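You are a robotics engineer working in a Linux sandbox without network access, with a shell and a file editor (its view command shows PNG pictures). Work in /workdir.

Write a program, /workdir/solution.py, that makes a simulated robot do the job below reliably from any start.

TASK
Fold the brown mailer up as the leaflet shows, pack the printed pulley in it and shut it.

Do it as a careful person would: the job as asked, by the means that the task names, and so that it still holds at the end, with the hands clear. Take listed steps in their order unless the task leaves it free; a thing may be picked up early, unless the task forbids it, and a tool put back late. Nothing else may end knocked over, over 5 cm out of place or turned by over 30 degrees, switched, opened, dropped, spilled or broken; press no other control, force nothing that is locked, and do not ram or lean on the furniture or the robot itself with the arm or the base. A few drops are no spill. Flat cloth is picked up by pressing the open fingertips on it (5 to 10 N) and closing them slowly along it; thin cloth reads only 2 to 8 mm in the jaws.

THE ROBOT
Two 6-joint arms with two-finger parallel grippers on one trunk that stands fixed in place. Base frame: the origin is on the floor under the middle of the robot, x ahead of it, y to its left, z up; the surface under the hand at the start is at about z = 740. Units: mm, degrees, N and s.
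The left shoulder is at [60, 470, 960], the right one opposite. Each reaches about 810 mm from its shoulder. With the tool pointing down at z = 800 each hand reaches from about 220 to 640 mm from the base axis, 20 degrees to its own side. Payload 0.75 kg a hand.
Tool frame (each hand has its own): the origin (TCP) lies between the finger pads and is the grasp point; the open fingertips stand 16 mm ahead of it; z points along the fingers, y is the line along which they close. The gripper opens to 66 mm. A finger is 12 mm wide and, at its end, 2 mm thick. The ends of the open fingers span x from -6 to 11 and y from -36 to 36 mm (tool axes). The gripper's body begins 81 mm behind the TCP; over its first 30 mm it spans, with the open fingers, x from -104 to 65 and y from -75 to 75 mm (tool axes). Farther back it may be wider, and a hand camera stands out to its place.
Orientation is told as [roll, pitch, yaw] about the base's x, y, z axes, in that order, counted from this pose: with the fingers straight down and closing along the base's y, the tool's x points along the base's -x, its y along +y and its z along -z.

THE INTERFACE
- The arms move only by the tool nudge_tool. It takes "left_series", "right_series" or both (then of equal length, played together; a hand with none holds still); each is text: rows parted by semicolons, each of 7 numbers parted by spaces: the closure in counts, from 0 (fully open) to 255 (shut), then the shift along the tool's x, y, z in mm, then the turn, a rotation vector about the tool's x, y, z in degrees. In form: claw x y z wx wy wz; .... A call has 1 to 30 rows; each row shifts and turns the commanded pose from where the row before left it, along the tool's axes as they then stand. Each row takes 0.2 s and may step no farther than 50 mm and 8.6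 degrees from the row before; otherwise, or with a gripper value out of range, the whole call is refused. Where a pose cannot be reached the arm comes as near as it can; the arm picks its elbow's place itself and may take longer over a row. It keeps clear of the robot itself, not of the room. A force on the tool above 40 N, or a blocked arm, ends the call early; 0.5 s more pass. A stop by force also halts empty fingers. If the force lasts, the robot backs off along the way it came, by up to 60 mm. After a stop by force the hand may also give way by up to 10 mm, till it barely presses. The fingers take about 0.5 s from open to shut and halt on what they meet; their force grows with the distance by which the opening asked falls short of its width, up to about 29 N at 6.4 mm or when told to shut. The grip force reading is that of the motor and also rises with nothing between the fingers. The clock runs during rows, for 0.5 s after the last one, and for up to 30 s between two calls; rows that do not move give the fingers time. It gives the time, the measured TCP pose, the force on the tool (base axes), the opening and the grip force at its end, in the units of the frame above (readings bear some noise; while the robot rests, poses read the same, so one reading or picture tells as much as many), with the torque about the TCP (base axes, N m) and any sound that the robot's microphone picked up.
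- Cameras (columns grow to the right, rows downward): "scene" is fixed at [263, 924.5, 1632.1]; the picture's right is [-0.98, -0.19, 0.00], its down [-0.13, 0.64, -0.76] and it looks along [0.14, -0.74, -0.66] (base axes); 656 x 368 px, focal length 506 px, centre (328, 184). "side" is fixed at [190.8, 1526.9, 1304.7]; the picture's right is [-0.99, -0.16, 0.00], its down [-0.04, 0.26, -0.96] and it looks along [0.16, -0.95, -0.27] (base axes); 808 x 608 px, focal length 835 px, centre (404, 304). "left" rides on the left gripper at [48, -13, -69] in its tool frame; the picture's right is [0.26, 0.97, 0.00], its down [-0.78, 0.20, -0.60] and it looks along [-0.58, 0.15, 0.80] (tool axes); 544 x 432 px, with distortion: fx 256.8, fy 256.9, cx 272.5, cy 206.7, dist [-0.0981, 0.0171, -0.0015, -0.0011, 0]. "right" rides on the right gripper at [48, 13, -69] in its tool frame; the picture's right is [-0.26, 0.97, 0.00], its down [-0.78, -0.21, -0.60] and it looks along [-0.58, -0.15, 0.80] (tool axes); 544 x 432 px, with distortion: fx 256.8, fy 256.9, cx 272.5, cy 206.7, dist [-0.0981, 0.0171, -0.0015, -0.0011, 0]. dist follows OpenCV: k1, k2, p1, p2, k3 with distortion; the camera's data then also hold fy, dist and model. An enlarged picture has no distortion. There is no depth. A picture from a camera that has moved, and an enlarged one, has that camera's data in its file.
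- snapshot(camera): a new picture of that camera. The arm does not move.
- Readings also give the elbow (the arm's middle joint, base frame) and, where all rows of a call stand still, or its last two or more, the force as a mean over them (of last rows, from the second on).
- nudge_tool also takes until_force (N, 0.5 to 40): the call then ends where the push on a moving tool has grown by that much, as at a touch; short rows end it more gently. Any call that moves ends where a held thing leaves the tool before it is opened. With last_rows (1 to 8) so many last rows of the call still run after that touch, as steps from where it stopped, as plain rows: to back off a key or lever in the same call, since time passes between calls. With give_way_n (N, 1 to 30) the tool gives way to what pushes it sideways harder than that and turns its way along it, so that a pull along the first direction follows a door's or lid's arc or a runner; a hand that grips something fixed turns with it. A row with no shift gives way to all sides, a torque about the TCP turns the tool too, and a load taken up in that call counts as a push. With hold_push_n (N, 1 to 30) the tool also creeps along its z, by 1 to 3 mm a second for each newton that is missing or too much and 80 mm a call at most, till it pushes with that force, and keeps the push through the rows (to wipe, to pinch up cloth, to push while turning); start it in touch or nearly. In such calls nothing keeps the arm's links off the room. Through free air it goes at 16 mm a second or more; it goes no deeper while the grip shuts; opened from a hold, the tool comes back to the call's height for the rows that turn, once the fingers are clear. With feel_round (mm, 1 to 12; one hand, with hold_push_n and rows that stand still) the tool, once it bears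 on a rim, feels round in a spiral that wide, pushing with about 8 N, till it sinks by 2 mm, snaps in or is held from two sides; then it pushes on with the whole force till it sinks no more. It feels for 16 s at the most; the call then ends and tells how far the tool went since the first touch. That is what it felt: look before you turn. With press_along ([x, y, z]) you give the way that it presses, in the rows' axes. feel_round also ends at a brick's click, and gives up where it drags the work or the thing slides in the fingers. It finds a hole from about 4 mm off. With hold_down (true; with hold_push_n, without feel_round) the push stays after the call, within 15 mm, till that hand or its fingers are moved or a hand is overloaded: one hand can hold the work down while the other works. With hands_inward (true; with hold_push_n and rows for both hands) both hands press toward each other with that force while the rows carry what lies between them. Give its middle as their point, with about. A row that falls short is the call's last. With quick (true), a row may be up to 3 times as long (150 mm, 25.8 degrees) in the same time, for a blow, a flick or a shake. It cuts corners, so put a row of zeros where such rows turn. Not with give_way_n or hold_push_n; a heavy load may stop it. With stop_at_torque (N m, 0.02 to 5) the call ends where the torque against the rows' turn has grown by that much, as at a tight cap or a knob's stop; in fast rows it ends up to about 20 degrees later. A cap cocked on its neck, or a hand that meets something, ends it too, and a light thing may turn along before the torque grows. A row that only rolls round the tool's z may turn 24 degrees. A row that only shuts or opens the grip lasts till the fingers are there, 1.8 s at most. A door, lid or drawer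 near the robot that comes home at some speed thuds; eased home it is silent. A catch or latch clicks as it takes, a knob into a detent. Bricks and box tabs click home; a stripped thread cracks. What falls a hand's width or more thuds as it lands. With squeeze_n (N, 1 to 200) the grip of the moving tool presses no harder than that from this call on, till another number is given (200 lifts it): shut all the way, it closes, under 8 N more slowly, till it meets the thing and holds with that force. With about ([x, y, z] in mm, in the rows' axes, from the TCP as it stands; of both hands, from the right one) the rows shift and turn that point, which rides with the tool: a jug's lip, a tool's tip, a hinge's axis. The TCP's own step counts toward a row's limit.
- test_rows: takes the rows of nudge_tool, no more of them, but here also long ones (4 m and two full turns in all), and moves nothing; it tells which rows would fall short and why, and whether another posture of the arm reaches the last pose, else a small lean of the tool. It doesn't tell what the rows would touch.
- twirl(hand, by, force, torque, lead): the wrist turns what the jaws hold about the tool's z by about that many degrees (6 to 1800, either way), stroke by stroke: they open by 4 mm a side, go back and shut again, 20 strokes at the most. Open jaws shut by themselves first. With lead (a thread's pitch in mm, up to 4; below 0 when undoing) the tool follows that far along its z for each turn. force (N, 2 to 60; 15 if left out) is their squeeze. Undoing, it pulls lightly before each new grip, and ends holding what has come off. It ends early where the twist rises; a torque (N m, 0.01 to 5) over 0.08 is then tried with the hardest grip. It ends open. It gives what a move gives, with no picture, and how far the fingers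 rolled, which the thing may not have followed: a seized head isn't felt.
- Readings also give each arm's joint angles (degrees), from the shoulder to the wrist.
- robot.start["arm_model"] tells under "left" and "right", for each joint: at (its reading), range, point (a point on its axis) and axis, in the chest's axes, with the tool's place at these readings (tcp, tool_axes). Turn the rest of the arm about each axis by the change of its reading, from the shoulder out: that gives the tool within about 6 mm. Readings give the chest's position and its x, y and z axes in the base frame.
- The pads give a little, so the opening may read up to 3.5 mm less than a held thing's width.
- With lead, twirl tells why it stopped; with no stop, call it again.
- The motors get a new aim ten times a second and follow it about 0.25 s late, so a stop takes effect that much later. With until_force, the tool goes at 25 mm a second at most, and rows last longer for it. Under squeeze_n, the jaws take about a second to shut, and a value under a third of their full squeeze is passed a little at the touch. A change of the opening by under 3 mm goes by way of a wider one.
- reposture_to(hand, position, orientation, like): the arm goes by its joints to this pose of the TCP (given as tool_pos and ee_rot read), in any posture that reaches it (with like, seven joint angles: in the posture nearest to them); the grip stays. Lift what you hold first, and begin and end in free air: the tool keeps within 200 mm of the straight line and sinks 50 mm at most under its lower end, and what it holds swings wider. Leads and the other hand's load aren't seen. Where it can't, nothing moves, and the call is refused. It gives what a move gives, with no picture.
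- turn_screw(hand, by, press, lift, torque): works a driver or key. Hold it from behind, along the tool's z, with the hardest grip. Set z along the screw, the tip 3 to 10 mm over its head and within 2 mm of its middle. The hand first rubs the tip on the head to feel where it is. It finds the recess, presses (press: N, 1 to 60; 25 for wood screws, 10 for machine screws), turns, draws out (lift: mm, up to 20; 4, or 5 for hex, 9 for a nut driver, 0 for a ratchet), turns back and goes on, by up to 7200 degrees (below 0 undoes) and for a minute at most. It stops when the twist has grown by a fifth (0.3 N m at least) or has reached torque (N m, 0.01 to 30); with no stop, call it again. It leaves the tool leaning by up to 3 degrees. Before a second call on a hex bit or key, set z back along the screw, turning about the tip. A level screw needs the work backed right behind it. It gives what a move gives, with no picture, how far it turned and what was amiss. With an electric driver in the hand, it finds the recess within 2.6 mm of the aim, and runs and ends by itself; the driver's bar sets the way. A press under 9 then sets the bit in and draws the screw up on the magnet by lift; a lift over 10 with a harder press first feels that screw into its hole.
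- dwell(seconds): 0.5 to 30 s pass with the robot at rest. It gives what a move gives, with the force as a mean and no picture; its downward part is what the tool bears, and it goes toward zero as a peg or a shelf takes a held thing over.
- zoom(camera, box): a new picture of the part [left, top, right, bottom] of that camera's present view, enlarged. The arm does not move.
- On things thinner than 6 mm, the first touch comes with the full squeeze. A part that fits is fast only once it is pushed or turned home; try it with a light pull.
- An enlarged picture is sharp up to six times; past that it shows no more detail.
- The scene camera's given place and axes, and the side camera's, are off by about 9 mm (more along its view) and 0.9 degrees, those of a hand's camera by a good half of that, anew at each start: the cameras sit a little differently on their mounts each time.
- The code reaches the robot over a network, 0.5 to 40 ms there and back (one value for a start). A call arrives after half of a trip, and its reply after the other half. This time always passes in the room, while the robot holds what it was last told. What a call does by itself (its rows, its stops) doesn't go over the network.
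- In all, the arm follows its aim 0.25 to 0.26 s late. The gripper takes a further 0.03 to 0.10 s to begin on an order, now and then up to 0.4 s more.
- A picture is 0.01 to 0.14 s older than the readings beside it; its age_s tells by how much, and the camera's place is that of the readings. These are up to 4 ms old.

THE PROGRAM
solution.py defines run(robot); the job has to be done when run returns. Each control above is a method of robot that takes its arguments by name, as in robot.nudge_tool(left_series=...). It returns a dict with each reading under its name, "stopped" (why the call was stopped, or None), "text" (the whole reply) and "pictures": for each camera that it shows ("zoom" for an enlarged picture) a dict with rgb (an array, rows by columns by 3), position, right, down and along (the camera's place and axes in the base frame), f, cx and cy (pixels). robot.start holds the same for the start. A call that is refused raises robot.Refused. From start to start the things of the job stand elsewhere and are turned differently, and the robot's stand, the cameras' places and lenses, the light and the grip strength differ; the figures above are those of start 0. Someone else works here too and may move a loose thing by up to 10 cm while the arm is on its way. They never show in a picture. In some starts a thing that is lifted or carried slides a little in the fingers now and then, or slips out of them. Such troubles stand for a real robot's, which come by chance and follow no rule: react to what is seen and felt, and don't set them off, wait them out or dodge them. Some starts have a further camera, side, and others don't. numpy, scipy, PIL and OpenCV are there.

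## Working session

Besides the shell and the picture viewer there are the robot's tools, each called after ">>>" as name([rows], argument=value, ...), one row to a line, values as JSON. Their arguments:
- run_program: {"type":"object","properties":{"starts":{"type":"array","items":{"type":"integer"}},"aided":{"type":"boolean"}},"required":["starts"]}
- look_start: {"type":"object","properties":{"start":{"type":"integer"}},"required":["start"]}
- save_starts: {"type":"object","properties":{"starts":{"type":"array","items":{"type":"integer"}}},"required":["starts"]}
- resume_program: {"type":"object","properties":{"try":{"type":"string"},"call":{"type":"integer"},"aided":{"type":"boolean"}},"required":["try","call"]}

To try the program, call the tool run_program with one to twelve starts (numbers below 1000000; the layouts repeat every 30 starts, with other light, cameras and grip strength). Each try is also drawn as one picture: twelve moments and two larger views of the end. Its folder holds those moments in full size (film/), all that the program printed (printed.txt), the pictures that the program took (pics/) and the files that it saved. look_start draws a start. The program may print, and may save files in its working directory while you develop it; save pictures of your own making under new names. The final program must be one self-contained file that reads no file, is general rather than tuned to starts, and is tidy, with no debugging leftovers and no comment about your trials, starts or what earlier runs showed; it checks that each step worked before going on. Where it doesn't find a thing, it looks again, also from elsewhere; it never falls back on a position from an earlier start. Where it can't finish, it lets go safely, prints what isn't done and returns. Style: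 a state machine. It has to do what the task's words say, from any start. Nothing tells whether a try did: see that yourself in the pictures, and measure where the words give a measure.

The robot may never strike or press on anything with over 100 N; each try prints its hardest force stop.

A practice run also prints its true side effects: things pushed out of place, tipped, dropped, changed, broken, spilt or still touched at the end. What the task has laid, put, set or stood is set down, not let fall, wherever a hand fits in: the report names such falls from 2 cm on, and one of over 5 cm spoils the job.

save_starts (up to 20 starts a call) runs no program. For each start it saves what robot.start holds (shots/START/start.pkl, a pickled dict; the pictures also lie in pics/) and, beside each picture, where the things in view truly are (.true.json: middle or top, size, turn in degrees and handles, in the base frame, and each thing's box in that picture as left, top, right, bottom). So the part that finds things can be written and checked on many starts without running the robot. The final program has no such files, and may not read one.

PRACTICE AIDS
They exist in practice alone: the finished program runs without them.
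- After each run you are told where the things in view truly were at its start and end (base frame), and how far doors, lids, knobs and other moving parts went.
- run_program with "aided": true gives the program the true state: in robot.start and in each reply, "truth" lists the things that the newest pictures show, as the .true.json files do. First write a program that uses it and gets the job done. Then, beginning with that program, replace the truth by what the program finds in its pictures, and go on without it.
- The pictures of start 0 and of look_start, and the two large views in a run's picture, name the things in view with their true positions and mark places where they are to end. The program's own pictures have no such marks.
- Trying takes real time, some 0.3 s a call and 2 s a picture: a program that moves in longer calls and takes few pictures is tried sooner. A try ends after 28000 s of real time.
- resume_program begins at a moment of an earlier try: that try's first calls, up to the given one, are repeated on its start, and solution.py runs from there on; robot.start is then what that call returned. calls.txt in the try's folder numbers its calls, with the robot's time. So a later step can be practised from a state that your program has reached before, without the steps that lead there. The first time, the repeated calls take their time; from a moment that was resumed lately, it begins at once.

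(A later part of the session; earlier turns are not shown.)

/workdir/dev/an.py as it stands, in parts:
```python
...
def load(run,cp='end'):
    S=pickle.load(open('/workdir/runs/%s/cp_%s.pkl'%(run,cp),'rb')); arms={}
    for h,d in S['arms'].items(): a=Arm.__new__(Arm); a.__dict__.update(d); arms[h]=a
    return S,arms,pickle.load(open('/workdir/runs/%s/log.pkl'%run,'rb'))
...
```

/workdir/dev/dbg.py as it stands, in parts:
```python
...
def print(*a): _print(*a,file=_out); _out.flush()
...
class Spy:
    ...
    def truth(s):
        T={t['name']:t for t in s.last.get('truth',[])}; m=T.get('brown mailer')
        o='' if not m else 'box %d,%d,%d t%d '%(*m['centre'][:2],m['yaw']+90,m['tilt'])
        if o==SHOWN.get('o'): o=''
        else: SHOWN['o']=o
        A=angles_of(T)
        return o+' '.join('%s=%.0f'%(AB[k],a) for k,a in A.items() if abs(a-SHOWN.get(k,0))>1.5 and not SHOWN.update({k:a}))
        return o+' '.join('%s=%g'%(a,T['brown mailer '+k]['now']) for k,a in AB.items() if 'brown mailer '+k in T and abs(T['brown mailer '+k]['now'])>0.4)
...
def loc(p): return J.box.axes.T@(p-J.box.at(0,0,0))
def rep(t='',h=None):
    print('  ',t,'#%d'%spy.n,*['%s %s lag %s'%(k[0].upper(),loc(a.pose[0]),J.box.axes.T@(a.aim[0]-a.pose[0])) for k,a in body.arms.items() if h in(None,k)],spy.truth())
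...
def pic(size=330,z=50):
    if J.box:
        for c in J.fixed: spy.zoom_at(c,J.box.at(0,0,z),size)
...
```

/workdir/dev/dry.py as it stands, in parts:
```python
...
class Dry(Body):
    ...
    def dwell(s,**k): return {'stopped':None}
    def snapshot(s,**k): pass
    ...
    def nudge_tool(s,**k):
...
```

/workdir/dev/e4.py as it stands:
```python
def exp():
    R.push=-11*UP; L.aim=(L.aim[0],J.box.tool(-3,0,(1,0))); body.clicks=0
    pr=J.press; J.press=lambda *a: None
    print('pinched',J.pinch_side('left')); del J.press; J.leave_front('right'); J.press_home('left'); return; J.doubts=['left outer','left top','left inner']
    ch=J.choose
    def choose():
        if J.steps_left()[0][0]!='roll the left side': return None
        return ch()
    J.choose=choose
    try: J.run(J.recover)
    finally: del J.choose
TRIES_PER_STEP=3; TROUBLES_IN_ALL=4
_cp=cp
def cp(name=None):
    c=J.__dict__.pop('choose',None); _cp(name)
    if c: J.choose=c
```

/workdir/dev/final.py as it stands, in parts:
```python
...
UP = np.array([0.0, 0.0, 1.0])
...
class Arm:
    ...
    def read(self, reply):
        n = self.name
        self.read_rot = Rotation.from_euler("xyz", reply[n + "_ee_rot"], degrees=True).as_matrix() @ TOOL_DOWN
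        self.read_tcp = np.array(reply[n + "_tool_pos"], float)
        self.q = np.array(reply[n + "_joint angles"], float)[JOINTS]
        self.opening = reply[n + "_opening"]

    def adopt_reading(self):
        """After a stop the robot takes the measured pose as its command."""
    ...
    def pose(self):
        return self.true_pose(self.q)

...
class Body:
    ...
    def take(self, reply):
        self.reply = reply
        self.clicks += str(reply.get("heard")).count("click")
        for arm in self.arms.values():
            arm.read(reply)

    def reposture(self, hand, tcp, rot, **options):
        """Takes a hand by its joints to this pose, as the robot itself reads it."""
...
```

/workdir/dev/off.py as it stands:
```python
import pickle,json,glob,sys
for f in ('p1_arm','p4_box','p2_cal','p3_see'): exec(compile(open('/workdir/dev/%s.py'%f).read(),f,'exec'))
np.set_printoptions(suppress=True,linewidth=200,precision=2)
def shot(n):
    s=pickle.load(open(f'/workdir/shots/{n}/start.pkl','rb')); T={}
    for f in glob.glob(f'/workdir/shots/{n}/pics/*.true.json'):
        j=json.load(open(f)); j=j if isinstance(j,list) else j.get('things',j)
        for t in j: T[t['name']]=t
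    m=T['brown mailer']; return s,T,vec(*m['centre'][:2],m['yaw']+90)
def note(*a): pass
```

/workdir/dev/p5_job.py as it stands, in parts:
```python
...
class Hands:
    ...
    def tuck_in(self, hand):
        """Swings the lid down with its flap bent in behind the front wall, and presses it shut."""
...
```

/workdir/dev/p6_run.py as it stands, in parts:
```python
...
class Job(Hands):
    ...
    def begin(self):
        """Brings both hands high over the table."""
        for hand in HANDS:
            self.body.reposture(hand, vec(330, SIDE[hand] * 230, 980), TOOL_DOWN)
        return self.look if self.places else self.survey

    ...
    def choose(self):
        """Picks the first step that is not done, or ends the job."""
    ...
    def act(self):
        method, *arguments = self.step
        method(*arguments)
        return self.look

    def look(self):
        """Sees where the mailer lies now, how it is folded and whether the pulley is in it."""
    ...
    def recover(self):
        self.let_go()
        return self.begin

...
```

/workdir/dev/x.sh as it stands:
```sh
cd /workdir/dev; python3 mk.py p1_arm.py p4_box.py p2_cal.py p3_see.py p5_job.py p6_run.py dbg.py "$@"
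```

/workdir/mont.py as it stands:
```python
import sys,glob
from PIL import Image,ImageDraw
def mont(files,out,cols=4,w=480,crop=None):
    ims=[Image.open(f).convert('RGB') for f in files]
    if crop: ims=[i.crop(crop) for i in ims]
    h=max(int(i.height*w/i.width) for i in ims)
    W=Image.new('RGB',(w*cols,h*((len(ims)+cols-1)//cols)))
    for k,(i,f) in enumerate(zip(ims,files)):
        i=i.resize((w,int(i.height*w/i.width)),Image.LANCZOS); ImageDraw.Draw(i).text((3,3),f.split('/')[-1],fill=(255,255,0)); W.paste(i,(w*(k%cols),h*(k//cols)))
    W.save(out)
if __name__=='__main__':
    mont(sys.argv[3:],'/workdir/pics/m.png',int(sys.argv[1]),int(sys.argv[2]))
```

View /workdir/runs/060_start50011/film.png

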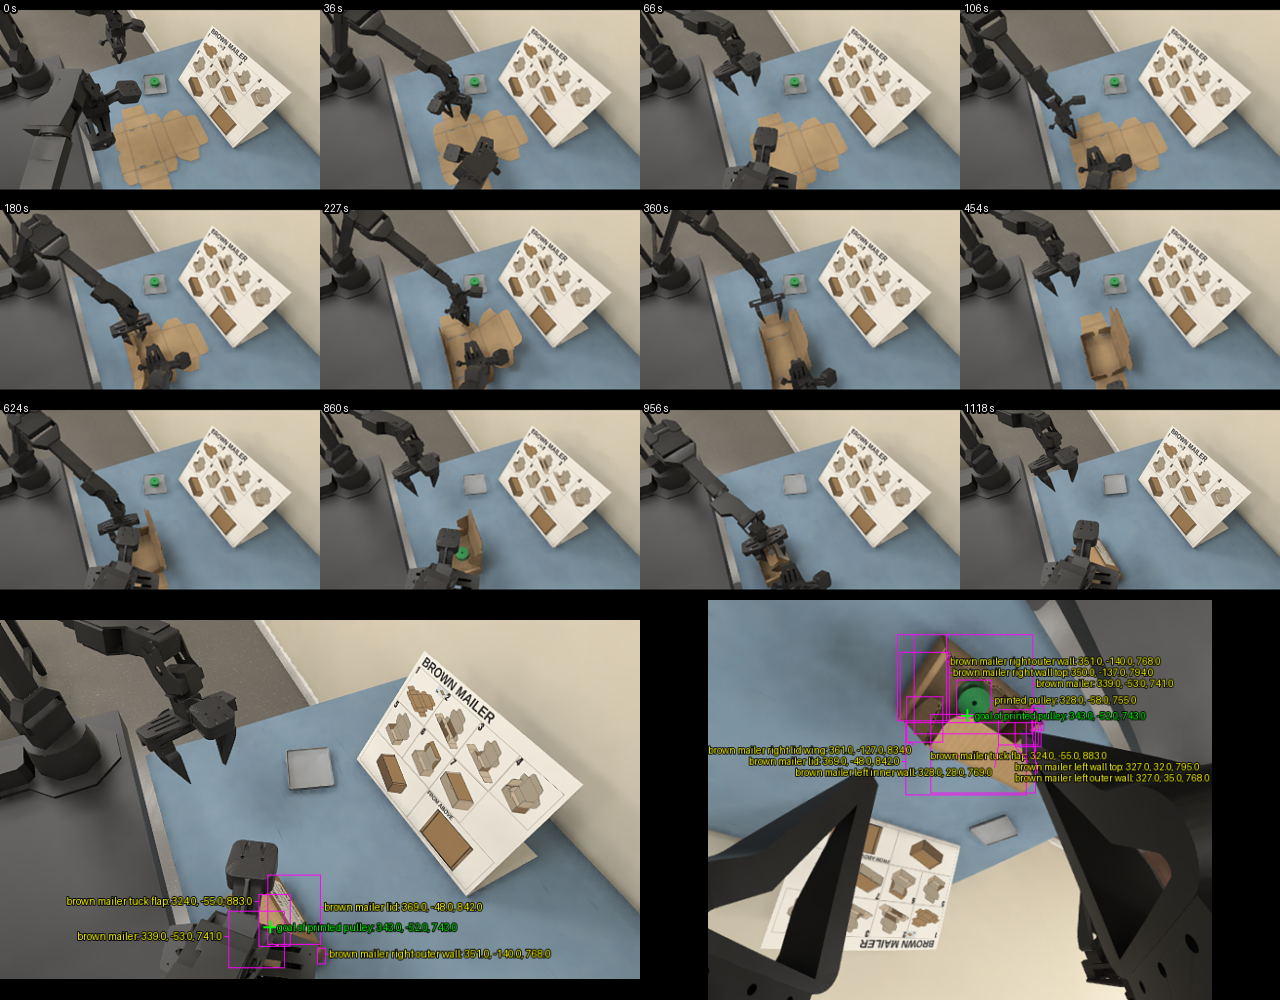

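```bash
cd /workdir/dev; cat > e3.py <<'EOF'
def exp():
    J.choose()
    try: J.act()
    except Trouble as t: print('Trouble',t); J.recover(); J.begin()
    pic(250); J.look()
EOF
sh x.sh e3.py ../runs/060_start50011/cp_439.pkl; cat lg.py
```

```text
resume at call 439
# usage: lg.py RUN first last hand : per-call fingertip (box frame) and truth
import sys,pickle,types
exec(open('/workdir/dev/off.py').read())
src=open('/workdir/dev/dbg.py').read()
exec(src[src.index('AB='):src.index('_out=')]); exec(src[src.index('def angles_of'):src.index('class Spy')])
np.set_printoptions(precision=1)
d='/workdir/runs/'+sys.argv[1]; log=pickle.load(open(d+'/log.pkl','rb')); S=pickle.load(open(d+'/cp_end.pkl','rb'))
arms={}
for h,x in S['arms'].items(): a=Arm.__new__(Arm); a.__dict__.update(x); arms[h]=a
box=Mailer(S['place']); last={}
for n,name,k,r in log:
    if not int(sys.argv[2])<=n<=int(sys.argv[3]): continue
    T={t['name']:t for t in r.get('truth',[])}; A=angles_of(T); m=T.get('brown mailer'); o=''
    if 'left_tool_pos' in r:
        for h in (sys.argv[4:] or HANDS):
            a=arms[h]; a.read(r); o+=' %s %s o%.0f'%(h[0].upper(),box.axes.T@(a.pose[0]-box.at(0,0,0)),a.opening)
    print(n,name[:5],o,(m['centre'][:2],m['yaw']+90,m['tilt']) if m else '',' '.join('%s=%.0f'%(AB[k],v) for k,v in A.items() if abs(v-last.get(k,0))>1 and not last.update({k:v})))
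```

>>> resume_program(try="060_start50011", call=439, aided=true)

```text
start 50011: the program ran to its end; ended at 973 s after 43 calls; force stops 0; side effects: none; picture: runs/061_start50011/film.png
truly, at the start (base frame, mm): brown mailer middle [393.0, 18.0, 741.0], turned -96.0 degrees; printed pulley middle [562.0, 301.0, 756.0], turned 72.0 degrees; brown mailer inside top [397.0, 17.0, 743.0], turned -96.0 degrees; brown mailer left inner wall middle [410.0, 191.0, 741.0], turned to 0.0 degrees (shut 90.0, open 0.0); order tray middle [562.0, 301.0, 745.0], turned 72.0 degrees; brown mailer left wall top middle [407.0, 162.0, 741.0], turned to 0.0 degrees (shut 90.0, open 0.0); brown mailer left outer wall middle [404.0, 132.0, 741.0], turned to -0.0 degrees (shut 90.0, open 0.0); brown mailer left front ear middle [325.0, 133.0, 741.0], turned to -0.0 degrees (shut 90.0, open 0.0); brown mailer left back ear middle [482.0, 118.0, 741.0], turned to 0.0 degrees (shut 90.0, open 0.0); brown mailer right front ear middle [304.0, -83.0, 741.0], turned to -0.0 degrees (shut 90.0, open 0.0); brown mailer front wall middle [313.0, 25.0, 741.0], turned to 0.0 degrees (shut 90.0, open 0.0); brown mailer right outer wall middle [382.0, -97.0, 741.0], turned to -0.0 degrees (shut 90.0, open 0.0); brown mailer right wall top middle [379.0, -127.0, 741.0], turned to 0.0 degrees (shut 90.0, open 0.0); brown mailer left lid wing middle [562.0, 98.0, 741.0], turned to 0.0 degrees (shut 90.0, open 0.0); brown mailer right inner wall middle [376.0, -156.0, 741.0], turned to 0.0 degrees (shut 90.0, open 0.0); brown mailer right back ear middle [461.0, -98.0, 741.0], turned to 0.0 degrees (shut 90.0, open 0.0)
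truly, at the end (base frame, mm): brown mailer middle [368.0, -18.0, 742.0], turned -96.0 degrees; printed pulley middle [376.0, -19.0, 755.0], turned 0.0 degrees; brown mailer inside top [372.0, -18.0, 743.0], turned -96.0 degrees; brown mailer left wall top middle [377.0, 67.0, 795.0], turned to 88.1 degrees (shut 90.0, open 0.0); brown mailer right wall top middle [359.0, -103.0, 794.0], turned to 95.0 degrees (shut 90.0, open 0.0); brown mailer left front ear middle [346.0, 70.0, 767.0], turned to 89.5 degrees (shut 90.0, open 0.0); brown mailer right front ear middle [328.0, -99.0, 767.0], turned to 89.5 degrees (shut 90.0, open 0.0); brown mailer left lid wing middle [376.0, 57.0, 773.0], turned to 93.4 degrees (shut 90.0, open 0.0); brown mailer left outer wall middle [378.0, 70.0, 768.0], turned to 89.5 degrees (shut 90.0, open 0.0); brown mailer right lid wing middle [360.0, -94.0, 773.0], turned to 91.1 degrees (shut 90.0, open 0.0); brown mailer right outer wall middle [359.0, -106.0, 768.0], turned to 89.5 degrees (shut 90.0, open 0.0); brown mailer left inner wall middle [377.0, 63.0, 769.0], turned to 91.2 degrees (shut 90.0, open 0.0); brown mailer right inner wall middle [359.0, -99.0, 768.0], turned to 85.2 degrees (shut 90.0, open 0.0); brown mailer left back ear middle [407.0, 63.0, 766.0], turned to 89.5 degrees (shut 90.0, open 0.0); brown mailer right back ear middle [389.0, -106.0, 766.0], turned to 89.5 degrees (shut 90.0, open 0.0); brown mailer lid middle [368.0, -18.0, 792.0], turned to 91.1 degrees (shut 90.0, open 0.0)
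truly, parts that move: brown mailer left inner wall turns from 90 (shut) to 0 (open) degrees: 0 at the start, 0 to 110.1 on the way, 91.2 at the end; brown mailer left wall top turns from 90 (shut) to 0 (open) degrees: 0 at the start, -1 to 98 on the way, 88.1 at the end; brown mailer left outer wall turns from 90 (shut) to 0 (open) degrees: -0 at the start, -2 to 90.5 on the way, 89.5 at the end; brown mailer left front ear turns from 90 (shut) to 0 (open) degrees: -0 at the start, -21.3 to 147.3 on the way, 89.5 at the end; brown mailer left back ear turns from 90 (shut) to 0 (open) degrees: 0 at the start, -27.8 to 145.6 on the way, 89.5 at the end; brown mailer right front ear turns from 90 (shut) to 0 (open) degrees: -0 at the start, -19.9 to 147.4 on the way, 89.5 at the end; brown mailer front wall turns from 90 (shut) to 0 (open) degrees: 0 at the start, 0 to 143.3 on the way, 89 at the end; brown mailer right outer wall turns from 90 (shut) to 0 (open) degrees: -0 at the start, -0.1 to 90.5 on the way, 89.5 at the end
```

```bash
cd /workdir; cut -c1-170 runs/061_start50011/out.txt; python3 - <<'EOF'
import pickle
log=pickle.load(open('/workdir/runs/060_start50011/log.pkl','rb'))
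for n,name,k,r in log:
    if 456<=n<=470 or 478<=n<=486:
        print(n,name[:5],[len(v.split(';')) for kk,v in k.items() if 'series' in kk],r.get('clock'),r.get('left_tool_pos'),r.get('left_opening'),r.get('left_finger_force'),r.get('left_wrist_force'),r.get('right_tool_pos'),(r['stopped'] or '')[11:18])
print([r['stopped'] for n,name,k,r in log if n==459])
EOF
```

```text
STEP shut the lid
   rim #443 R [5 -83 57] lag [-0.1 -1.5 -0.7] box 367,-18,-6 t0 F=90 B=86 lid=6 flap=52 rfe=90 rbe=90 lt=88 li=91 ro=90 rt=94 ri=87 lw=94 rw=91
   f[0.6 -0.9 -1.8] #449 L [39 -37 170] lag [-1.2 -1.3 -2.6] box 368,-18,-6 t0 lid=10 flap=62
   f[1.1 -1.6 -2.6] #450 L [26 -37 153] lag [0.6 -0.9 -1.4] lid=16 flap=80 lbe=89
   f[2.3 -2.7 -2.7] #451 L [19 -38 141] lag [5 -0.2 0.8] lid=18 flap=95
   f[2.0 -2.0 -4] #452 L [20 -41 136] lag [0.4 2.8 -3] lid=17 flap=103
   f[1.2 -1.0 -4] #453 L [18 -40 128] lag [-2.5 1.6 -2.7] lid=19 flap=112
   f[0.7 -0.8 -7] #454 L [12 -39 124] lag [-4 0.6 -7] B=88 lid=22
   f[0.2 -0.6 -6] #455 L [4 -36 107] lag [-2.8 -1.6 2.0] B=92 lid=31 flap=123
   f[-0.1 -0.6 -6] #456 L [-2.9 -37 101] lag [-2.2 -1.3 0.6] lid=38
   f[-0.1 -0.9 -6] #457 L [-10 -36 92] lag [-0.7 -1.5 1.1] box 368,-17,-6 t0 lid=46
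   f[-0.2 -1.3 -5] #458 L [-13 -36 84] lag [-0.9 -2.2 2.2] lid=53
   f[-0.2 -1.6 -4] #459 L [-15 -36 81] lag [-1.0 -2.2 1.6] lid=56
   before #459 L [-15 -36 81] lag [-1.0 -2.2 1.6] R [6 -82 56] lag [-0.6 -2.7 -0.4] 
   f[-0.6 -1.5 -2.5] #460 L [-18 -36 74] lag [-1.0 -2.1 4] lid=62 flap=120
   f[-1.1 -1.6 -2.5] #461 L [-20 -36 71] lag [-4 -2.2 -0.1] lid=65
   f[-1.5 -1.1 -1.3] #462 L [-31 -38 70] lag [-0.5 -0.5 2.1] lid=70 flap=103 lfe=90
   in #462 L [-31 -38 70] lag [-0.5 -0.5 2.1] R [6 -82 56] lag [-0.9 -2.5 -0.2] 
anchored left None
anchored right None
STOP stopped in row 1 (left hand): the held thing left the tool; 
   f[-1.7 0.9 0.7] #466 L [-48 -43 68] lag [6 5 2.6] box 367,-18,-6 t0 lid=76 flap=100
   f[-1.6 2.2 0.8] #467 L [-49 -43 65] lag [5 5 -1.0] lid=78
   f[-1.1 2.9 0.3] #468 L [-50 -43 59] lag [5 5 -1.8] lid=83 flap=96
   f[-0.4 3 -0.4] #469 L [-51 -42 54] lag [5 4 -1.3] box 368,-18,-6 t0 lid=86 flap=93
   f[0.3 2.7 -0.2] #470 L [-49 -38 49] lag [4 0.2 1.2] lid=90 flap=89
   f[0.6 2.3 -0.0] #471 L [-47 -37 48] lag [0.9 -0.9 1.0] 
   shut #473 L [-44 -38 86] lag [-1.2 0.1 5] R [5 -84 56] lag [0.1 -0.8 -0.1] box 368,-18,-6 t1 
LOOK #480 0.99 (373 -16 -5) F=89 B=92 lid=94 flap=90 lfe=90 rfe=90 lbe=90 rbe=90 lo=90 lt=90 li=90 ro=90 rt=90 ri=90 lw=102 rw=96 | err [5 1.5 0.5] 
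456 nudge [2, 2] 937.5 [367.6, -41.6, 850.1] 46.1 5.8 [6.4, -5.5, 0.8] [374.6, -104.1, 814.4] 
457 nudge [2, 2] 939.5 [359.9, -41.4, 842.3] 46.6 5.7 [7.8, -5.1, 1.6] [373.9, -103.7, 814.4] 
458 nudge [2, 2] 941.1 [354.6, -42.2, 836.5] 48.5 8.3 [9.2, -4.9, 1.6] [373.9, -103.6, 814.4] 
459 nudge [1, 1] 941.8 [354.5, -42.4, 836.5] 50.8 1.7 [-1.8, 0.2, 0.4] [373.9, -103.5, 814.4] row 1 (
460 repos [] 942.6 [355.8, -42.2, 837.3] 45.7 3.5 [0.0, 2.0, 0.9] [373.5, -103.2, 814.5] 
461 repos [] 943.4 [356.2, -42.1, 837.8] 45.8 3.3 [-0.6, 1.9, 0.8] [373.3, -102.8, 814.5] 
462 nudge [4, 4] 945.3 [348.3, -50.0, 836.6] 51.0 3.2 [5.7, -3.6, 3.0] [370.8, -107.9, 814.3] 
463 nudge [1, 1] 946.1 [347.4, -50.0, 838.8] 50.8 2.6 [-2.9, 5.5, 1.0] [370.3, -107.6, 814.4] row 1 (
464 repos [] 946.9 [349.2, -49.5, 839.8] 44.6 2.9 [-0.2, 0.7, -0.8] [370.0, -107.6, 814.5] 
465 repos [] 948.2 [349.5, -51.1, 841.6] 53.8 7.6 [4.1, -1.7, 5.9] [370.1, -107.3, 814.8] 
466 nudge [4, 4] 949.1 [349.6, -50.4, 843.2] 50.3 2.2 [-2.3, 7.0, 0.2] [370.3, -107.8, 814.3] row 2 (
467 repos [] 949.9 [352.4, -50.1, 845.0] 45.8 2.2 [0.8, -1.5, 0.0] [370.0, -107.7, 814.3] 
468 repos [] 951.2 [353.6, -51.0, 845.8] 45.8 4.2 [2.3, -2.2, 2.1] [370.3, -107.3, 814.8] 
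469 nudge [6, 6] 953.6 [354.9, -47.8, 840.0] 40.8 11.3 [6.6, -4.0, -0.5] [370.0, -106.5, 813.9] 
470 nudge [1, 1] 954.9 [348.0, -47.1, 836.2] 48.6 9.0 [7.6, -5.7, 8.7] [370.4, -106.3, 813.6] 
478 dwell [] 971.6 [342.2, -44.2, 830.2] 50.0 16.6 [5.9, 5.5, 25.5] [368.5, -103.5, 813.3] 
479 nudge [6, 6] 974.0 [338.4, -36.1, 840.3] 48.0 7.6 [7.7, -4.1, -8.3] [363.9, -99.2, 813.7] 
480 nudge [9] 975.5 [328.4, -41.5, 844.5] 49.7 0.3 [0.0, 2.3, 0.6] [369.2, -108.1, 816.4] row 5 (
481 repos [] 976.3 [331.4, -40.8, 845.6] 45.4 0.8 [0.8, -2.4, 0.6] [367.9, -107.3, 815.5] 
482 repos [] 977.5 [330.5, -40.9, 845.3] 47.5 0.0 [1.0, -0.3, 0.0] [368.1, -107.1, 815.7] 
483 nudge [8] 979.7 [330.4, -40.8, 845.4] 47.5 1.2 [0.9, -0.8, -0.1] [367.8, -155.0, 848.0] 
484 nudge [30, 30] 986.4 [326.8, 125.1, 985.9] 66.0 0.0 [3.8, -4.1, 0.3] [289.8, -185.0, 989.4] 
485 nudge [4, 4] 987.7 [323.5, 150.4, 987.6] 66.0 0.0 [2.8, -3.9, 0.0] [289.7, -185.1, 989.3] 
486 snaps [] None None None None None None 
['stopped in row 1 (left hand): the held thing left the tool; the commanded pose is now the measured one']
```

```bash
cd /workdir; cat > dev/op.py <<'EOF'
import pickle,sys,glob,re
for d in sorted(sum([glob.glob('/workdir/runs/%s*'%a) for a in sys.argv[1:]],[])):
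    t=open(d+'/out.txt').read(); m=re.search(r'STEP shut the lid.*?f\[.*?#(\d+).*?shut #(\d+)',t,re.S)
    if not m: continue
    log=pickle.load(open(d+'/log.pkl','rb')); h='left' if re.search(r'shut the lid\n.*rim #\d+ R',t) else 'right'
    print(d[-10:],' '.join(('%.0f/%.0f'%(r[h+'_opening'],r[h+'_finger_force'])+('!' if r['stopped'] else '')) if name[0]=='n' else '-' for n,name,k,r in log if int(m[1])<=n<=int(m[2])))
EOF
python3 dev/op.py 058 060 061
```

```text
58_start60 47/0 47/0 48/1 48/0 48/3 48/3 49/4 50/6 49/5 49/4 49/4 49/4 49/4 48/2 48/0! - - 48/1 48/1 48/1 48/2 48/2 48/2 - 47/0
58_start63 47/0 47/1 48/0 48/1 46/4 45/4 47/4 47/6 51/5 48/1! - - 51/3 50/2! - - 46/6 45/5 48/4 48/5 47/0! - - 47/0 47/1 47/1 47/1 46/0 46/0 - 46/0
58_start64 47/0 47/0 47/0 47/1 43/6 48/3 48/3 48/3 48/2 48/2! - - 48/3 48/3 48/3 48/2 47/0 47/1 47/1 47/0 47/1 47/1 47/0 - 47/0
58_start65 48/0 48/0 48/0 45/2 51/2 45/5 45/5 45/6 48/4 48/3 48/4 48/4 48/4 47/0! - - 47/0 47/1 47/0 47/0 47/1 47/1 47/0 - 47/0
58_start66 47/0 47/0 47/1 47/1 47/5 50/1 49/3 48/2! - - 47/4 47/8 45/3 47/7 46/5 49/4 48/1 48/1 48/1 48/0 47/0 47/0 47/0 - 47/0
58_start72 47/0 48/0 48/1 46/1 46/3 40/5 48/3 48/4 48/3 48/3 48/3 48/3 48/4 47/0! - - 47/1 47/2 47/1 47/1 47/1 47/1 47/0 - 47/0
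58_start75 47/0 47/1 47/1 47/1 48/2 48/4 48/4 48/4 48/5 48/5 48/5 48/4 48/5 47/1! - - 47/2 47/1 47/1 47/1 47/1 47/1 47/0 - 47/0
58_start76 47/0 48/0 48/1 48/1 46/2 51/3 45/5 47/2 48/5 48/4 48/4 49/4 49/5 48/0 48/1 48/1 48/0 48/1 47/0 47/0 - 47/0
58_start77 47/0 47/0 47/1 47/1 48/2 48/3 48/4 48/3 48/3 48/4 48/4 48/4 48/3 48/3 47/0! - - 47/1 47/0 47/1 47/0 47/0 47/0 - 47/0
58_start97 47/0 47/0 47/2 47/1 47/1 48/3 48/3 48/4 48/3 48/3 48/4 48/4 48/4 48/4 47/0! - - 47/1 47/1 47/0 47/0 47/0 47/0 - 47/0
tart123433 47/0 47/0 47/1 48/2 48/2 48/3 48/3 48/4 48/4 48/3 48/4 48/4 48/4 48/5 47/0! - - 47/0 47/0 47/1 47/0 47/0 46/0 - 47/0
0_start302 46/0 47/0 47/0 47/1 47/1 48/3 48/4 48/3 48/3 48/4 48/4 48/3 48/4 47/1! - - 47/1 47/1 47/1 47/1 47/1 47/1 46/0 - 46/0
_start4240 47/0 48/0 48/1 50/2 48/2 48/3 49/4 48/3 48/3 48/4 48/3 48/4 48/4 49/3 47/0! - - 47/1 47/1 47/0 47/0 47/0 47/0 - 47/0
start50011 47/0 47/0 48/1 48/1 45/3 50/2 45/4 46/6 47/6 48/8 51/2! - - 51/3 51/3! - - 50/2! - - 41/11 49/9 50/16 51/19 51/20 51/19 51/19 50/16 50/16 - 48/8
start60018 48/0 48/1 48/1 47/1 48/2 48/3 48/4 48/4 48/4 48/4 48/4 48/4 48/5 47/0! - - 47/2 47/1 47/1 47/1 47/1 47/0 47/0 - 47/0
tart734409 47/0 47/0 47/1 47/2 48/2 48/3 48/2 48/3 48/3 48/3 48/3 48/3 48/3 48/3! - - 47/2 47/1 47/1 47/0 47/1 47/1 47/1 - 47/0
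tart777019 47/0 47/0 47/1 48/1 48/3 48/3 49/3 43/9 48/2! - - 49/5 48/4 48/4 48/3 48/3 48/3 47/1 47/1 47/0 47/1 47/0 46/0 - 47/0
tart888881 47/0 47/0 47/1 47/2 47/2 48/2 48/3 48/4 48/4 48/4 48/4 48/4 48/4 47/0! - - 47/2 47/1 47/1 47/0 47/0 47/0 47/0 - 47/0
_start9014 47/0 47/0 48/1 48/1 48/2 48/4 49/4 49/4 49/4 49/3 49/4 49/3 49/4 49/4 47/0! - - 48/1 48/1 47/0 47/0 47/0 47/0 - 47/0
start50011 47/0 47/0 47/0 48/1 47/1 48/3 48/4 48/4 48/4 48/5 48/4 48/4 48/5 47/2 47/0! - - 47/1 47/0 47/0 47/1 47/0 47/0 - 47/0
```

```bash
cd /workdir/dev; python3 - <<'EOF'
import pickle
log=pickle.load(open('/workdir/runs/060_start50011/log.pkl','rb'))
calls=[(name,k) for n,name,k,r in log if 472<=n<=485]
open('e4.py','w').write('''
CALLS=%r
def exp():
    body.take(spy.dwell(seconds=0.5)); spy.snapshot(camera='right'); rep('start'); pic(200)
    for name,k in CALLS:
        parts=[k]
        if name=='nudge_tool' and len(list(k.values())[0].split(';'))==30:
            parts=[{a:';'.join(b.split(';')[i:i+3]) for a,b in k.items()} for i in range(0,30,3)]
        for p in parts:
            body.take(getattr(spy,name)(**p)); rep(name[:3]+('!' if body.reply['stopped'] else ''))
'''%calls)
EOF
sh x.sh e4.py ../runs/060_start50011/cp_439.pkl
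```

```text
resume at call 439
```

>>> resume_program(try="060_start50011", call=471, aided=true)

```text
start 50011: the program ran to its end; ended at 994 s after 29 calls; force stops 0; side effects: none; picture: runs/062_start50011/film.png
truly, at the start (base frame, mm): brown mailer middle [393.0, 18.0, 741.0], turned -96.0 degrees; printed pulley middle [562.0, 301.0, 756.0], turned 72.0 degrees; brown mailer inside top [397.0, 17.0, 743.0], turned -96.0 degrees; brown mailer left inner wall middle [410.0, 191.0, 741.0], turned to 0.0 degrees (shut 90.0, open 0.0); order tray middle [562.0, 301.0, 745.0], turned 72.0 degrees; brown mailer left wall top middle [407.0, 162.0, 741.0], turned to 0.0 degrees (shut 90.0, open 0.0); brown mailer left outer wall middle [404.0, 132.0, 741.0], turned to -0.0 degrees (shut 90.0, open 0.0); brown mailer left front ear middle [325.0, 133.0, 741.0], turned to -0.0 degrees (shut 90.0, open 0.0); brown mailer left back ear middle [482.0, 118.0, 741.0], turned to 0.0 degrees (shut 90.0, open 0.0); brown mailer right front ear middle [304.0, -83.0, 741.0], turned to -0.0 degrees (shut 90.0, open 0.0); brown mailer front wall middle [313.0, 25.0, 741.0], turned to 0.0 degrees (shut 90.0, open 0.0); brown mailer right outer wall middle [382.0, -97.0, 741.0], turned to -0.0 degrees (shut 90.0, open 0.0); brown mailer right wall top middle [379.0, -127.0, 741.0], turned to 0.0 degrees (shut 90.0, open 0.0); brown mailer left lid wing middle [562.0, 98.0, 741.0], turned to 0.0 degrees (shut 90.0, open 0.0); brown mailer right inner wall middle [376.0, -156.0, 741.0], turned to 0.0 degrees (shut 90.0, open 0.0); brown mailer right back ear middle [461.0, -98.0, 741.0], turned to 0.0 degrees (shut 90.0, open 0.0)
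truly, at the end (base frame, mm): brown mailer middle [303.0, -28.0, 741.0], turned -97.0 degrees; printed pulley middle [326.0, -29.0, 755.0], turned 1.0 degrees; brown mailer inside top [307.0, -28.0, 743.0], turned -97.0 degrees; brown mailer right lid wing middle [306.0, -106.0, 835.0], turned to 90.9 degrees (shut 90.0, open 0.0); brown mailer tuck flap middle [289.0, -26.0, 891.0], turned to 62.7 degrees (shut 90.0, open 0.0); brown mailer left lid wing middle [326.0, 46.0, 835.0], turned to 93.1 degrees (shut 90.0, open 0.0); brown mailer right wall top middle [292.0, -112.0, 794.0], turned to 94.0 degrees (shut 90.0, open 0.0); brown mailer lid middle [334.0, -32.0, 842.0], turned to 23.3 degrees (shut 90.0, open 0.0); brown mailer left wall top middle [314.0, 57.0, 795.0], turned to 88.0 degrees (shut 90.0, open 0.0); brown mailer right outer wall middle [292.0, -116.0, 768.0], turned to 89.5 degrees (shut 90.0, open 0.0); brown mailer right inner wall middle [293.0, -109.0, 768.0], turned to 85.2 degrees (shut 90.0, open 0.0); brown mailer right back ear middle [322.0, -116.0, 766.0], turned to 89.5 degrees (shut 90.0, open 0.0); brown mailer left outer wall middle [314.0, 60.0, 768.0], turned to 89.5 degrees (shut 90.0, open 0.0); brown mailer left inner wall middle [313.0, 53.0, 769.0], turned to 91.2 degrees (shut 90.0, open 0.0); brown mailer left front ear middle [284.0, 61.0, 767.0], turned to 89.5 degrees (shut 90.0, open 0.0); brown mailer back wall middle [356.0, -35.0, 768.0], turned to 91.3 degrees (shut 90.0, open 0.0)
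truly, parts that move: brown mailer left inner wall turns from 90 (shut) to 0 (open) degrees: 0 at the start, 0 to 91.2 on the way, 91.2 at the end; brown mailer left wall top turns from 90 (shut) to 0 (open) degrees: 0 at the start, 0 to 88.1 on the way, 88 at the end; brown mailer left outer wall turns from 90 (shut) to 0 (open) degrees: -0 at the start, -0 to 89.5 on the way, 89.5 at the end; brown mailer left front ear turns from 90 (shut) to 0 (open) degrees: -0 at the start, -0 to 89.5 on the way, 89.5 at the end; brown mailer left back ear turns from 90 (shut) to 0 (open) degrees: 0 at the start, 0 to 89.5 on the way, 89.5 at the end; brown mailer right front ear turns from 90 (shut) to 0 (open) degrees: -0 at the start, -0 to 89.5 on the way, 89.5 at the end; brown mailer front wall turns from 90 (shut) to 0 (open) degrees: 0 at the start, 0 to 89.7 on the way, 89.6 at the end; brown mailer right outer wall turns from 90 (shut) to 0 (open) degrees: -0 at the start, -0 to 90.5 on the way, 89.5 at the end
```

```bash
cd /workdir; cut -c1-190 runs/062_start50011/out.txt | sed 's/lag \[[^]]*\]//g'; ls runs/062_start50011/pics | head
```

```text
   start #441 L [-18 -40 81]  R [0.0 -80 55]  box 335,-20,1 t0 F=90 B=92 lid=25 flap=116 rbe=90 lo=90 lt=88 li=91 ro=90 rt=95 ri=86 lw=93 rw=91
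   nud #444 L [-22 -37 82]  R [-2.0 -78 55]  box 332,-17,1 t0 rfe=90
   nud #445 L [-22 -37 81]  R [-2.1 -78 54]  lid=27
   nud #446 L [-22 -38 81]  R [-2.1 -78 54]  
   nud #447 L [-21 -38 80]  R [-2.6 -78 54]  box 332,-18,1 t0 
   nud #448 L [-21 -38 80]  R [-2.6 -78 54]  
   nud #449 L [-20 -38 77]  R [-2.5 -78 54]  box 332,-18,2 t0 flap=121
   dwe #450 L [-20 -38 75]  R [-2.3 -79 54]  lid=30 flap=122 rw=93
   nud #451 L [-27 -30 87]  R [-8 -74 55]  box 322,-14,4 t0 lid=20 flap=118 rw=91
   nud! #452 L [-41 -39 90]  R [2.9 -92 69]  box 310,-20,-4 t0 flap=110
   rep #453 L [-42 -39 90]  R [3 -92 69]  box 310,-19,-4 t0 
   rep #454 L [-38 -38 90]  R [-0.4 -84 61]  box 311,-18,-4 t2 flap=104
   nud #455 L [-38 -38 90]  R [2.8 -129 90]  flap=102
   nud #456 L [-36 -37 147]  R [5 -129 148]  box 312,-18,-3 t7 lid=18 flap=71
   nud #457 L [-35 -37 229]  R [6 -130 234]  box 286,-44,-6 t20 flap=59
   nud #458 L [-35 -19 232]  R [-11 -140 233]  box 303,-28,-7 t0 lid=23 flap=63
   nud #459 L [-38 -4 231]  R [-28 -149 234]  
   nud #460 L [-40 15 232]  R [-48 -160 235]  
   nud #461 L [-43 36 232]  R [-61 -168 233]  
   nud #462 L [-48 62 232]  R [-61 -169 232]  
   nud #463 L [-50 86 232]  R [-61 -169 232]  
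   nud #464 L [-55 111 232]  R [-62 -169 233]  
   nud #465 L [-58 135 233]  R [-62 -169 233]  
   nud #466 L [-64 159 233]  R [-62 -169 233]  
525_right.json
525_right.png
526_zoom.json
526_zoom.png
527_zoom.json
527_zoom.png
551_zoom.json
551_zoom.png
552_zoom.json
552_zoom.png
```

```bash
cd /workdir; cat > dev/op2.py <<'EOF'
import pickle,sys,glob,re
for d in sorted(sum([glob.glob('/workdir/runs/%s*'%a) for a in sys.argv[1:]],[])):
    t=open(d+'/out.txt').read(); m=re.search(r'STEP shut the lid.*?f\[.*?#(\d+).*?shut #(\d+)',t,re.S)
    if not m: continue
    log=pickle.load(open(d+'/log.pkl','rb')); h='left' if re.search(r'shut the lid\n.*rim #\d+ R',t) else 'right'; o=[]; x0=None
    for n,name,k,r in log:
        if int(m[1])<=n<=int(m[2])-6:
            T={t['name']:t for t in r.get('truth',[])}; g=lambda k:T.get('brown mailer '+k,{}).get('now',-1); x=T.get('brown mailer',{}).get('centre',[0])[0]; x0=x0 or x
            o.append('%s%.0f,%.0f'%('' if name[0]=='n' else '~',g('lid'),g('tuck flap'))+('(o%.0f)'%r[h+'_opening'] if abs(r[h+'_opening']-47.8)>1.3 else '')+('[%d]'%(x-x0) if abs(x-x0)>2 else '')+('!' if r['stopped'] else ''))
    print(d[-8:],' '.join(o))
EOF
python3 dev/op2.py 058; python3 mont.py 2 600 runs/062_start50011/pics/526_zoom.png runs/062_start50011/pics/527_zoom.png
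```

```text
_start60 13,61 15,73 17,97 16,103 20,108 23,107 29,113 46,116(o50) 53,117(o49) 59,117(o49) 62,117(o49) 67,114 70,112(o49) 70,103 70,103! ~70,103 ~70,103 76,100[-7] 80,98[-8]
_start63 8,61 17,83 18,92 16,102 16,113(o46) 18,120(o45) 24,123 38,130[-3] 46,124(o51)[-5] 39,123[-6]! ~38,123[-6] ~38,122[-6] 48,118(o51)[-8] 48,119(o50)[-8]! ~47,127(o46)[-10] ~44,122(o50)[-11] 51,132(o46)[-14] 58,134(o45)[-15] 60,127[-16] 64,123[-16] 77,100[-16]! ~77,100[-16] ~77,100[-16] 75,101[-16] 78,99[-16]
_start64 13,57 16,74 17,96 16,107 14,124(o43) 17,117 26,114 40,119 50,119 50,117! ~50,116 ~49,116 59,112[3] 62,112[3] 68,109[3] 70,105[3] 70,102[3] 72,102[3] 78,99[3]
_start65 9,63 13,73 17,93 15,105(o45) 15,116(o51) 18,120(o45) 29,120(o45) 38,123(o45)[-3] 45,118[-3] 52,118 55,118 62,118 65,118 72,102[-3]! ~72,102[-3] ~72,102[-3] 72,102[-3] 74,101[-3] 78,99[-3]
_start66 14,61 18,70 22,91 21,102 20,119 21,116(o50) 32,114 31,111! ~29,113 ~28,111(o51)! 38,125 48,129 52,133(o45)[-4] 56,127[-5] 62,128(o46)[-6] 67,119(o49)[-7] 74,101[-7] 76,100[-7] 77,100[-7]
_start72 15,62 16,73 19,88 19,102 22,108 26,128(o40) 30,118 38,118 49,117 57,117 60,117 65,114 68,112 69,103! ~69,103 ~69,103 69,103 75,101 78,99
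_start75 11,52 16,80 16,97 17,104 17,107 21,112 34,121 42,121 50,121 57,120 60,120 65,118 67,114 70,103! ~70,103 ~70,103 70,103 76,100 80,98
_start76 11,56 17,78 19,92 18,105 19,116(o46) 22,113(o51) 32,120(o45) 41,124 49,121 56,120 59,120 64,119 67,117 75,101 76,100 79,99
_start77 12,63 16,70 20,89 19,103 21,110 23,111 31,120 40,120 51,120 59,119 62,119 68,119 70,117 69,108 73,102! ~73,102 ~73,102 73,102 79,99
_start97 16,63 18,72 24,92 19,99 23,105 24,117 28,119 36,121 47,121 56,120 59,120 65,119 68,119 67,110 72,101! ~72,101 ~72,101 73,101 79,98
```

View /workdir/pics/m.png

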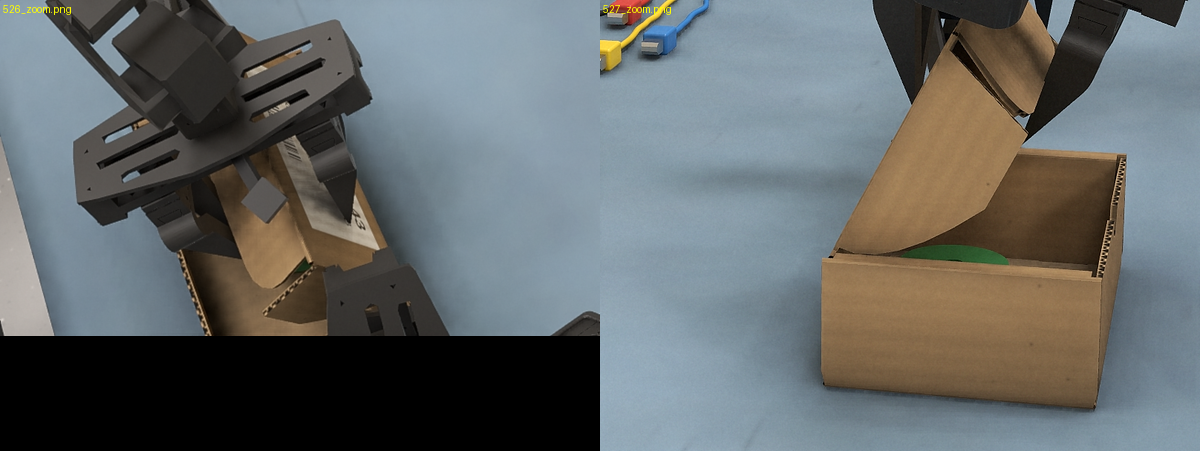

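```bash
cd /workdir/dev; cat > e4.py <<'EOF'
def exp():
    def F(t): print(t,spy.n,spy.last['clock'],spy.last['right_wrist_force'],loc(R.pose[0]),spy.last['left_opening'],(spy.last['stopped'] or '')[11:],spy.truth())
    hr=J.hold_rim
    def hold(h):
        hr(h); F('mine')
        d=R.command[1].T@-UP
        body.take(spy.nudge_tool(right_series='; '.join(['255 0 0 0 0 0 0']*5),hold_push_n=10,hold_down=True,press_along=d.tolist())); F('held'); print(spy.last['text'][:300])
        R.push=np.zeros(3)
    J.hold_rim=hold
    def anchor():
        F('stop'); body.take(spy.dwell(seconds=0.5)); F('dwell')
        L.adopt_reading(); body.reposture('left',*L.command,like=body.reply['left_joint angles']); F('anchored')
    body.anchor=anchor
    global rep
    rep=lambda t='',h=None:F(t)
    J.tuck_in('left'); del J.hold_rim
EOF
sh x.sh e4.py ../runs/060_start50011/cp_439.pkl; python3 - <<'EOF'
import pickle
log=pickle.load(open('/workdir/runs/060_start50011/log.pkl','rb'))
print([(n,r['right_wrist_force']) for n,name,k,r in log if 457<=n<=470])
EOF
```

```text
resume at call 439
[(457, [-1.4, 0.2, 17.2]), (458, [-1.7, -0.3, 18.6]), (459, [-1.6, -0.8, 2.1]), (460, [0.0, 0.4, 0.3]), (461, [1.6, 0.7, -1.6]), (462, [0.1, 2.6, 10.7]), (463, [-0.2, -0.5, 2.0]), (464, [-0.5, 0.1, 1.0]), (465, [0.4, 0.4, -0.1]), (466, [0.4, 0.0, 1.8]), (467, [0.6, 0.3, 0.0]), (468, [1.3, 0.3, -0.6]), (469, [-6.8, -1.3, 17.6]), (470, [-8.5, 0.1, 19.4])]
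```

>>> resume_program(try="060_start50011", call=439, aided=true)

```text
start 50011: the program ran to its end; ended at 983 s after 47 calls; force stops 0; side effects: po box lid is still touched; po box flap is still touched; picture: runs/063_start50011/film.png
truly, at the start (base frame, mm): brown mailer middle [393.0, 18.0, 741.0], turned -96.0 degrees; printed pulley middle [562.0, 301.0, 756.0], turned 72.0 degrees; brown mailer inside top [397.0, 17.0, 743.0], turned -96.0 degrees; brown mailer left inner wall middle [410.0, 191.0, 741.0], turned to 0.0 degrees (shut 90.0, open 0.0); order tray middle [562.0, 301.0, 745.0], turned 72.0 degrees; brown mailer left wall top middle [407.0, 162.0, 741.0], turned to 0.0 degrees (shut 90.0, open 0.0); brown mailer left outer wall middle [404.0, 132.0, 741.0], turned to -0.0 degrees (shut 90.0, open 0.0); brown mailer left front ear middle [325.0, 133.0, 741.0], turned to -0.0 degrees (shut 90.0, open 0.0); brown mailer left back ear middle [482.0, 118.0, 741.0], turned to 0.0 degrees (shut 90.0, open 0.0); brown mailer right front ear middle [304.0, -83.0, 741.0], turned to -0.0 degrees (shut 90.0, open 0.0); brown mailer front wall middle [313.0, 25.0, 741.0], turned to 0.0 degrees (shut 90.0, open 0.0); brown mailer right outer wall middle [382.0, -97.0, 741.0], turned to -0.0 degrees (shut 90.0, open 0.0); brown mailer right wall top middle [379.0, -127.0, 741.0], turned to 0.0 degrees (shut 90.0, open 0.0); brown mailer left lid wing middle [562.0, 98.0, 741.0], turned to 0.0 degrees (shut 90.0, open 0.0); brown mailer right inner wall middle [376.0, -156.0, 741.0], turned to 0.0 degrees (shut 90.0, open 0.0); brown mailer right back ear middle [461.0, -98.0, 741.0], turned to 0.0 degrees (shut 90.0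, open 0.0)
truly, at the end (base frame, mm): brown mailer middle [302.0, -16.0, 743.0], turned -92.0 degrees; printed pulley middle [318.0, -17.0, 756.0], turned 4.0 degrees; brown mailer inside top [306.0, -16.0, 744.0], turned -92.0 degrees; brown mailer lid middle [341.0, -17.0, 845.0], turned to 16.0 degrees (shut 90.0, open 0.0); brown mailer tuck flap middle [307.0, -16.0, 883.0], turned to 104.2 degrees (shut 90.0, open 0.0); brown mailer right lid wing middle [320.0, -93.0, 840.0], turned to 91.0 degrees (shut 90.0, open 0.0); brown mailer right wall top middle [300.0, -101.0, 796.0], turned to 91.9 degrees (shut 90.0, open 0.0); brown mailer back wall middle [356.0, -18.0, 768.0], turned to 91.5 degrees (shut 90.0, open 0.0); brown mailer right back ear middle [330.0, -102.0, 767.0], turned to 89.5 degrees (shut 90.0, open 0.0); brown mailer right inner wall middle [300.0, -97.0, 769.0], turned to 87.3 degrees (shut 90.0, open 0.0); brown mailer right outer wall middle [300.0, -105.0, 769.0], turned to 89.5 degrees (shut 90.0, open 0.0); brown mailer left lid wing middle [325.0, 59.0, 841.0], turned to 93.4 degrees (shut 90.0, open 0.0); brown mailer front wall middle [249.0, -14.0, 770.0], turned to 89.6 degrees (shut 90.0, open 0.0); brown mailer right front ear middle [269.0, -100.0, 769.0], turned to 89.5 degrees (shut 90.0, open 0.0); brown mailer left wall top middle [306.0, 69.0, 796.0], turned to 88.0 degrees (shut 90.0, open 0.0); brown mailer left outer wall middle [306.0, 72.0, 769.0], turned to 89.5 degrees (shut 90.0, open 0.0)
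truly, parts that move: brown mailer left inner wall turns from 90 (shut) to 0 (open) degrees: 0 at the start, 0 to 91.2 on the way, 91.2 at the end; brown mailer left wall top turns from 90 (shut) to 0 (open) degrees: 0 at the start, 0 to 88.1 on the way, 88 at the end; brown mailer left outer wall turns from 90 (shut) to 0 (open) degrees: -0 at the start, -0 to 89.5 on the way, 89.5 at the end; brown mailer left front ear turns from 90 (shut) to 0 (open) degrees: -0 at the start, -0 to -0 on the way, -0 at the end; brown mailer left back ear turns from 90 (shut) to 0 (open) degrees: 0 at the start, 0 to 89.5 on the way, 89.5 at the end; brown mailer right front ear turns from 90 (shut) to 0 (open) degrees: -0 at the start, -0 to 89.5 on the way, 89.5 at the end; brown mailer front wall turns from 90 (shut) to 0 (open) degrees: 0 at the start, 0 to 89.7 on the way, 89.6 at the end; brown mailer right outer wall turns from 90 (shut) to 0 (open) degrees: -0 at the start, -0 to 90.5 on the way, 89.5 at the end
```

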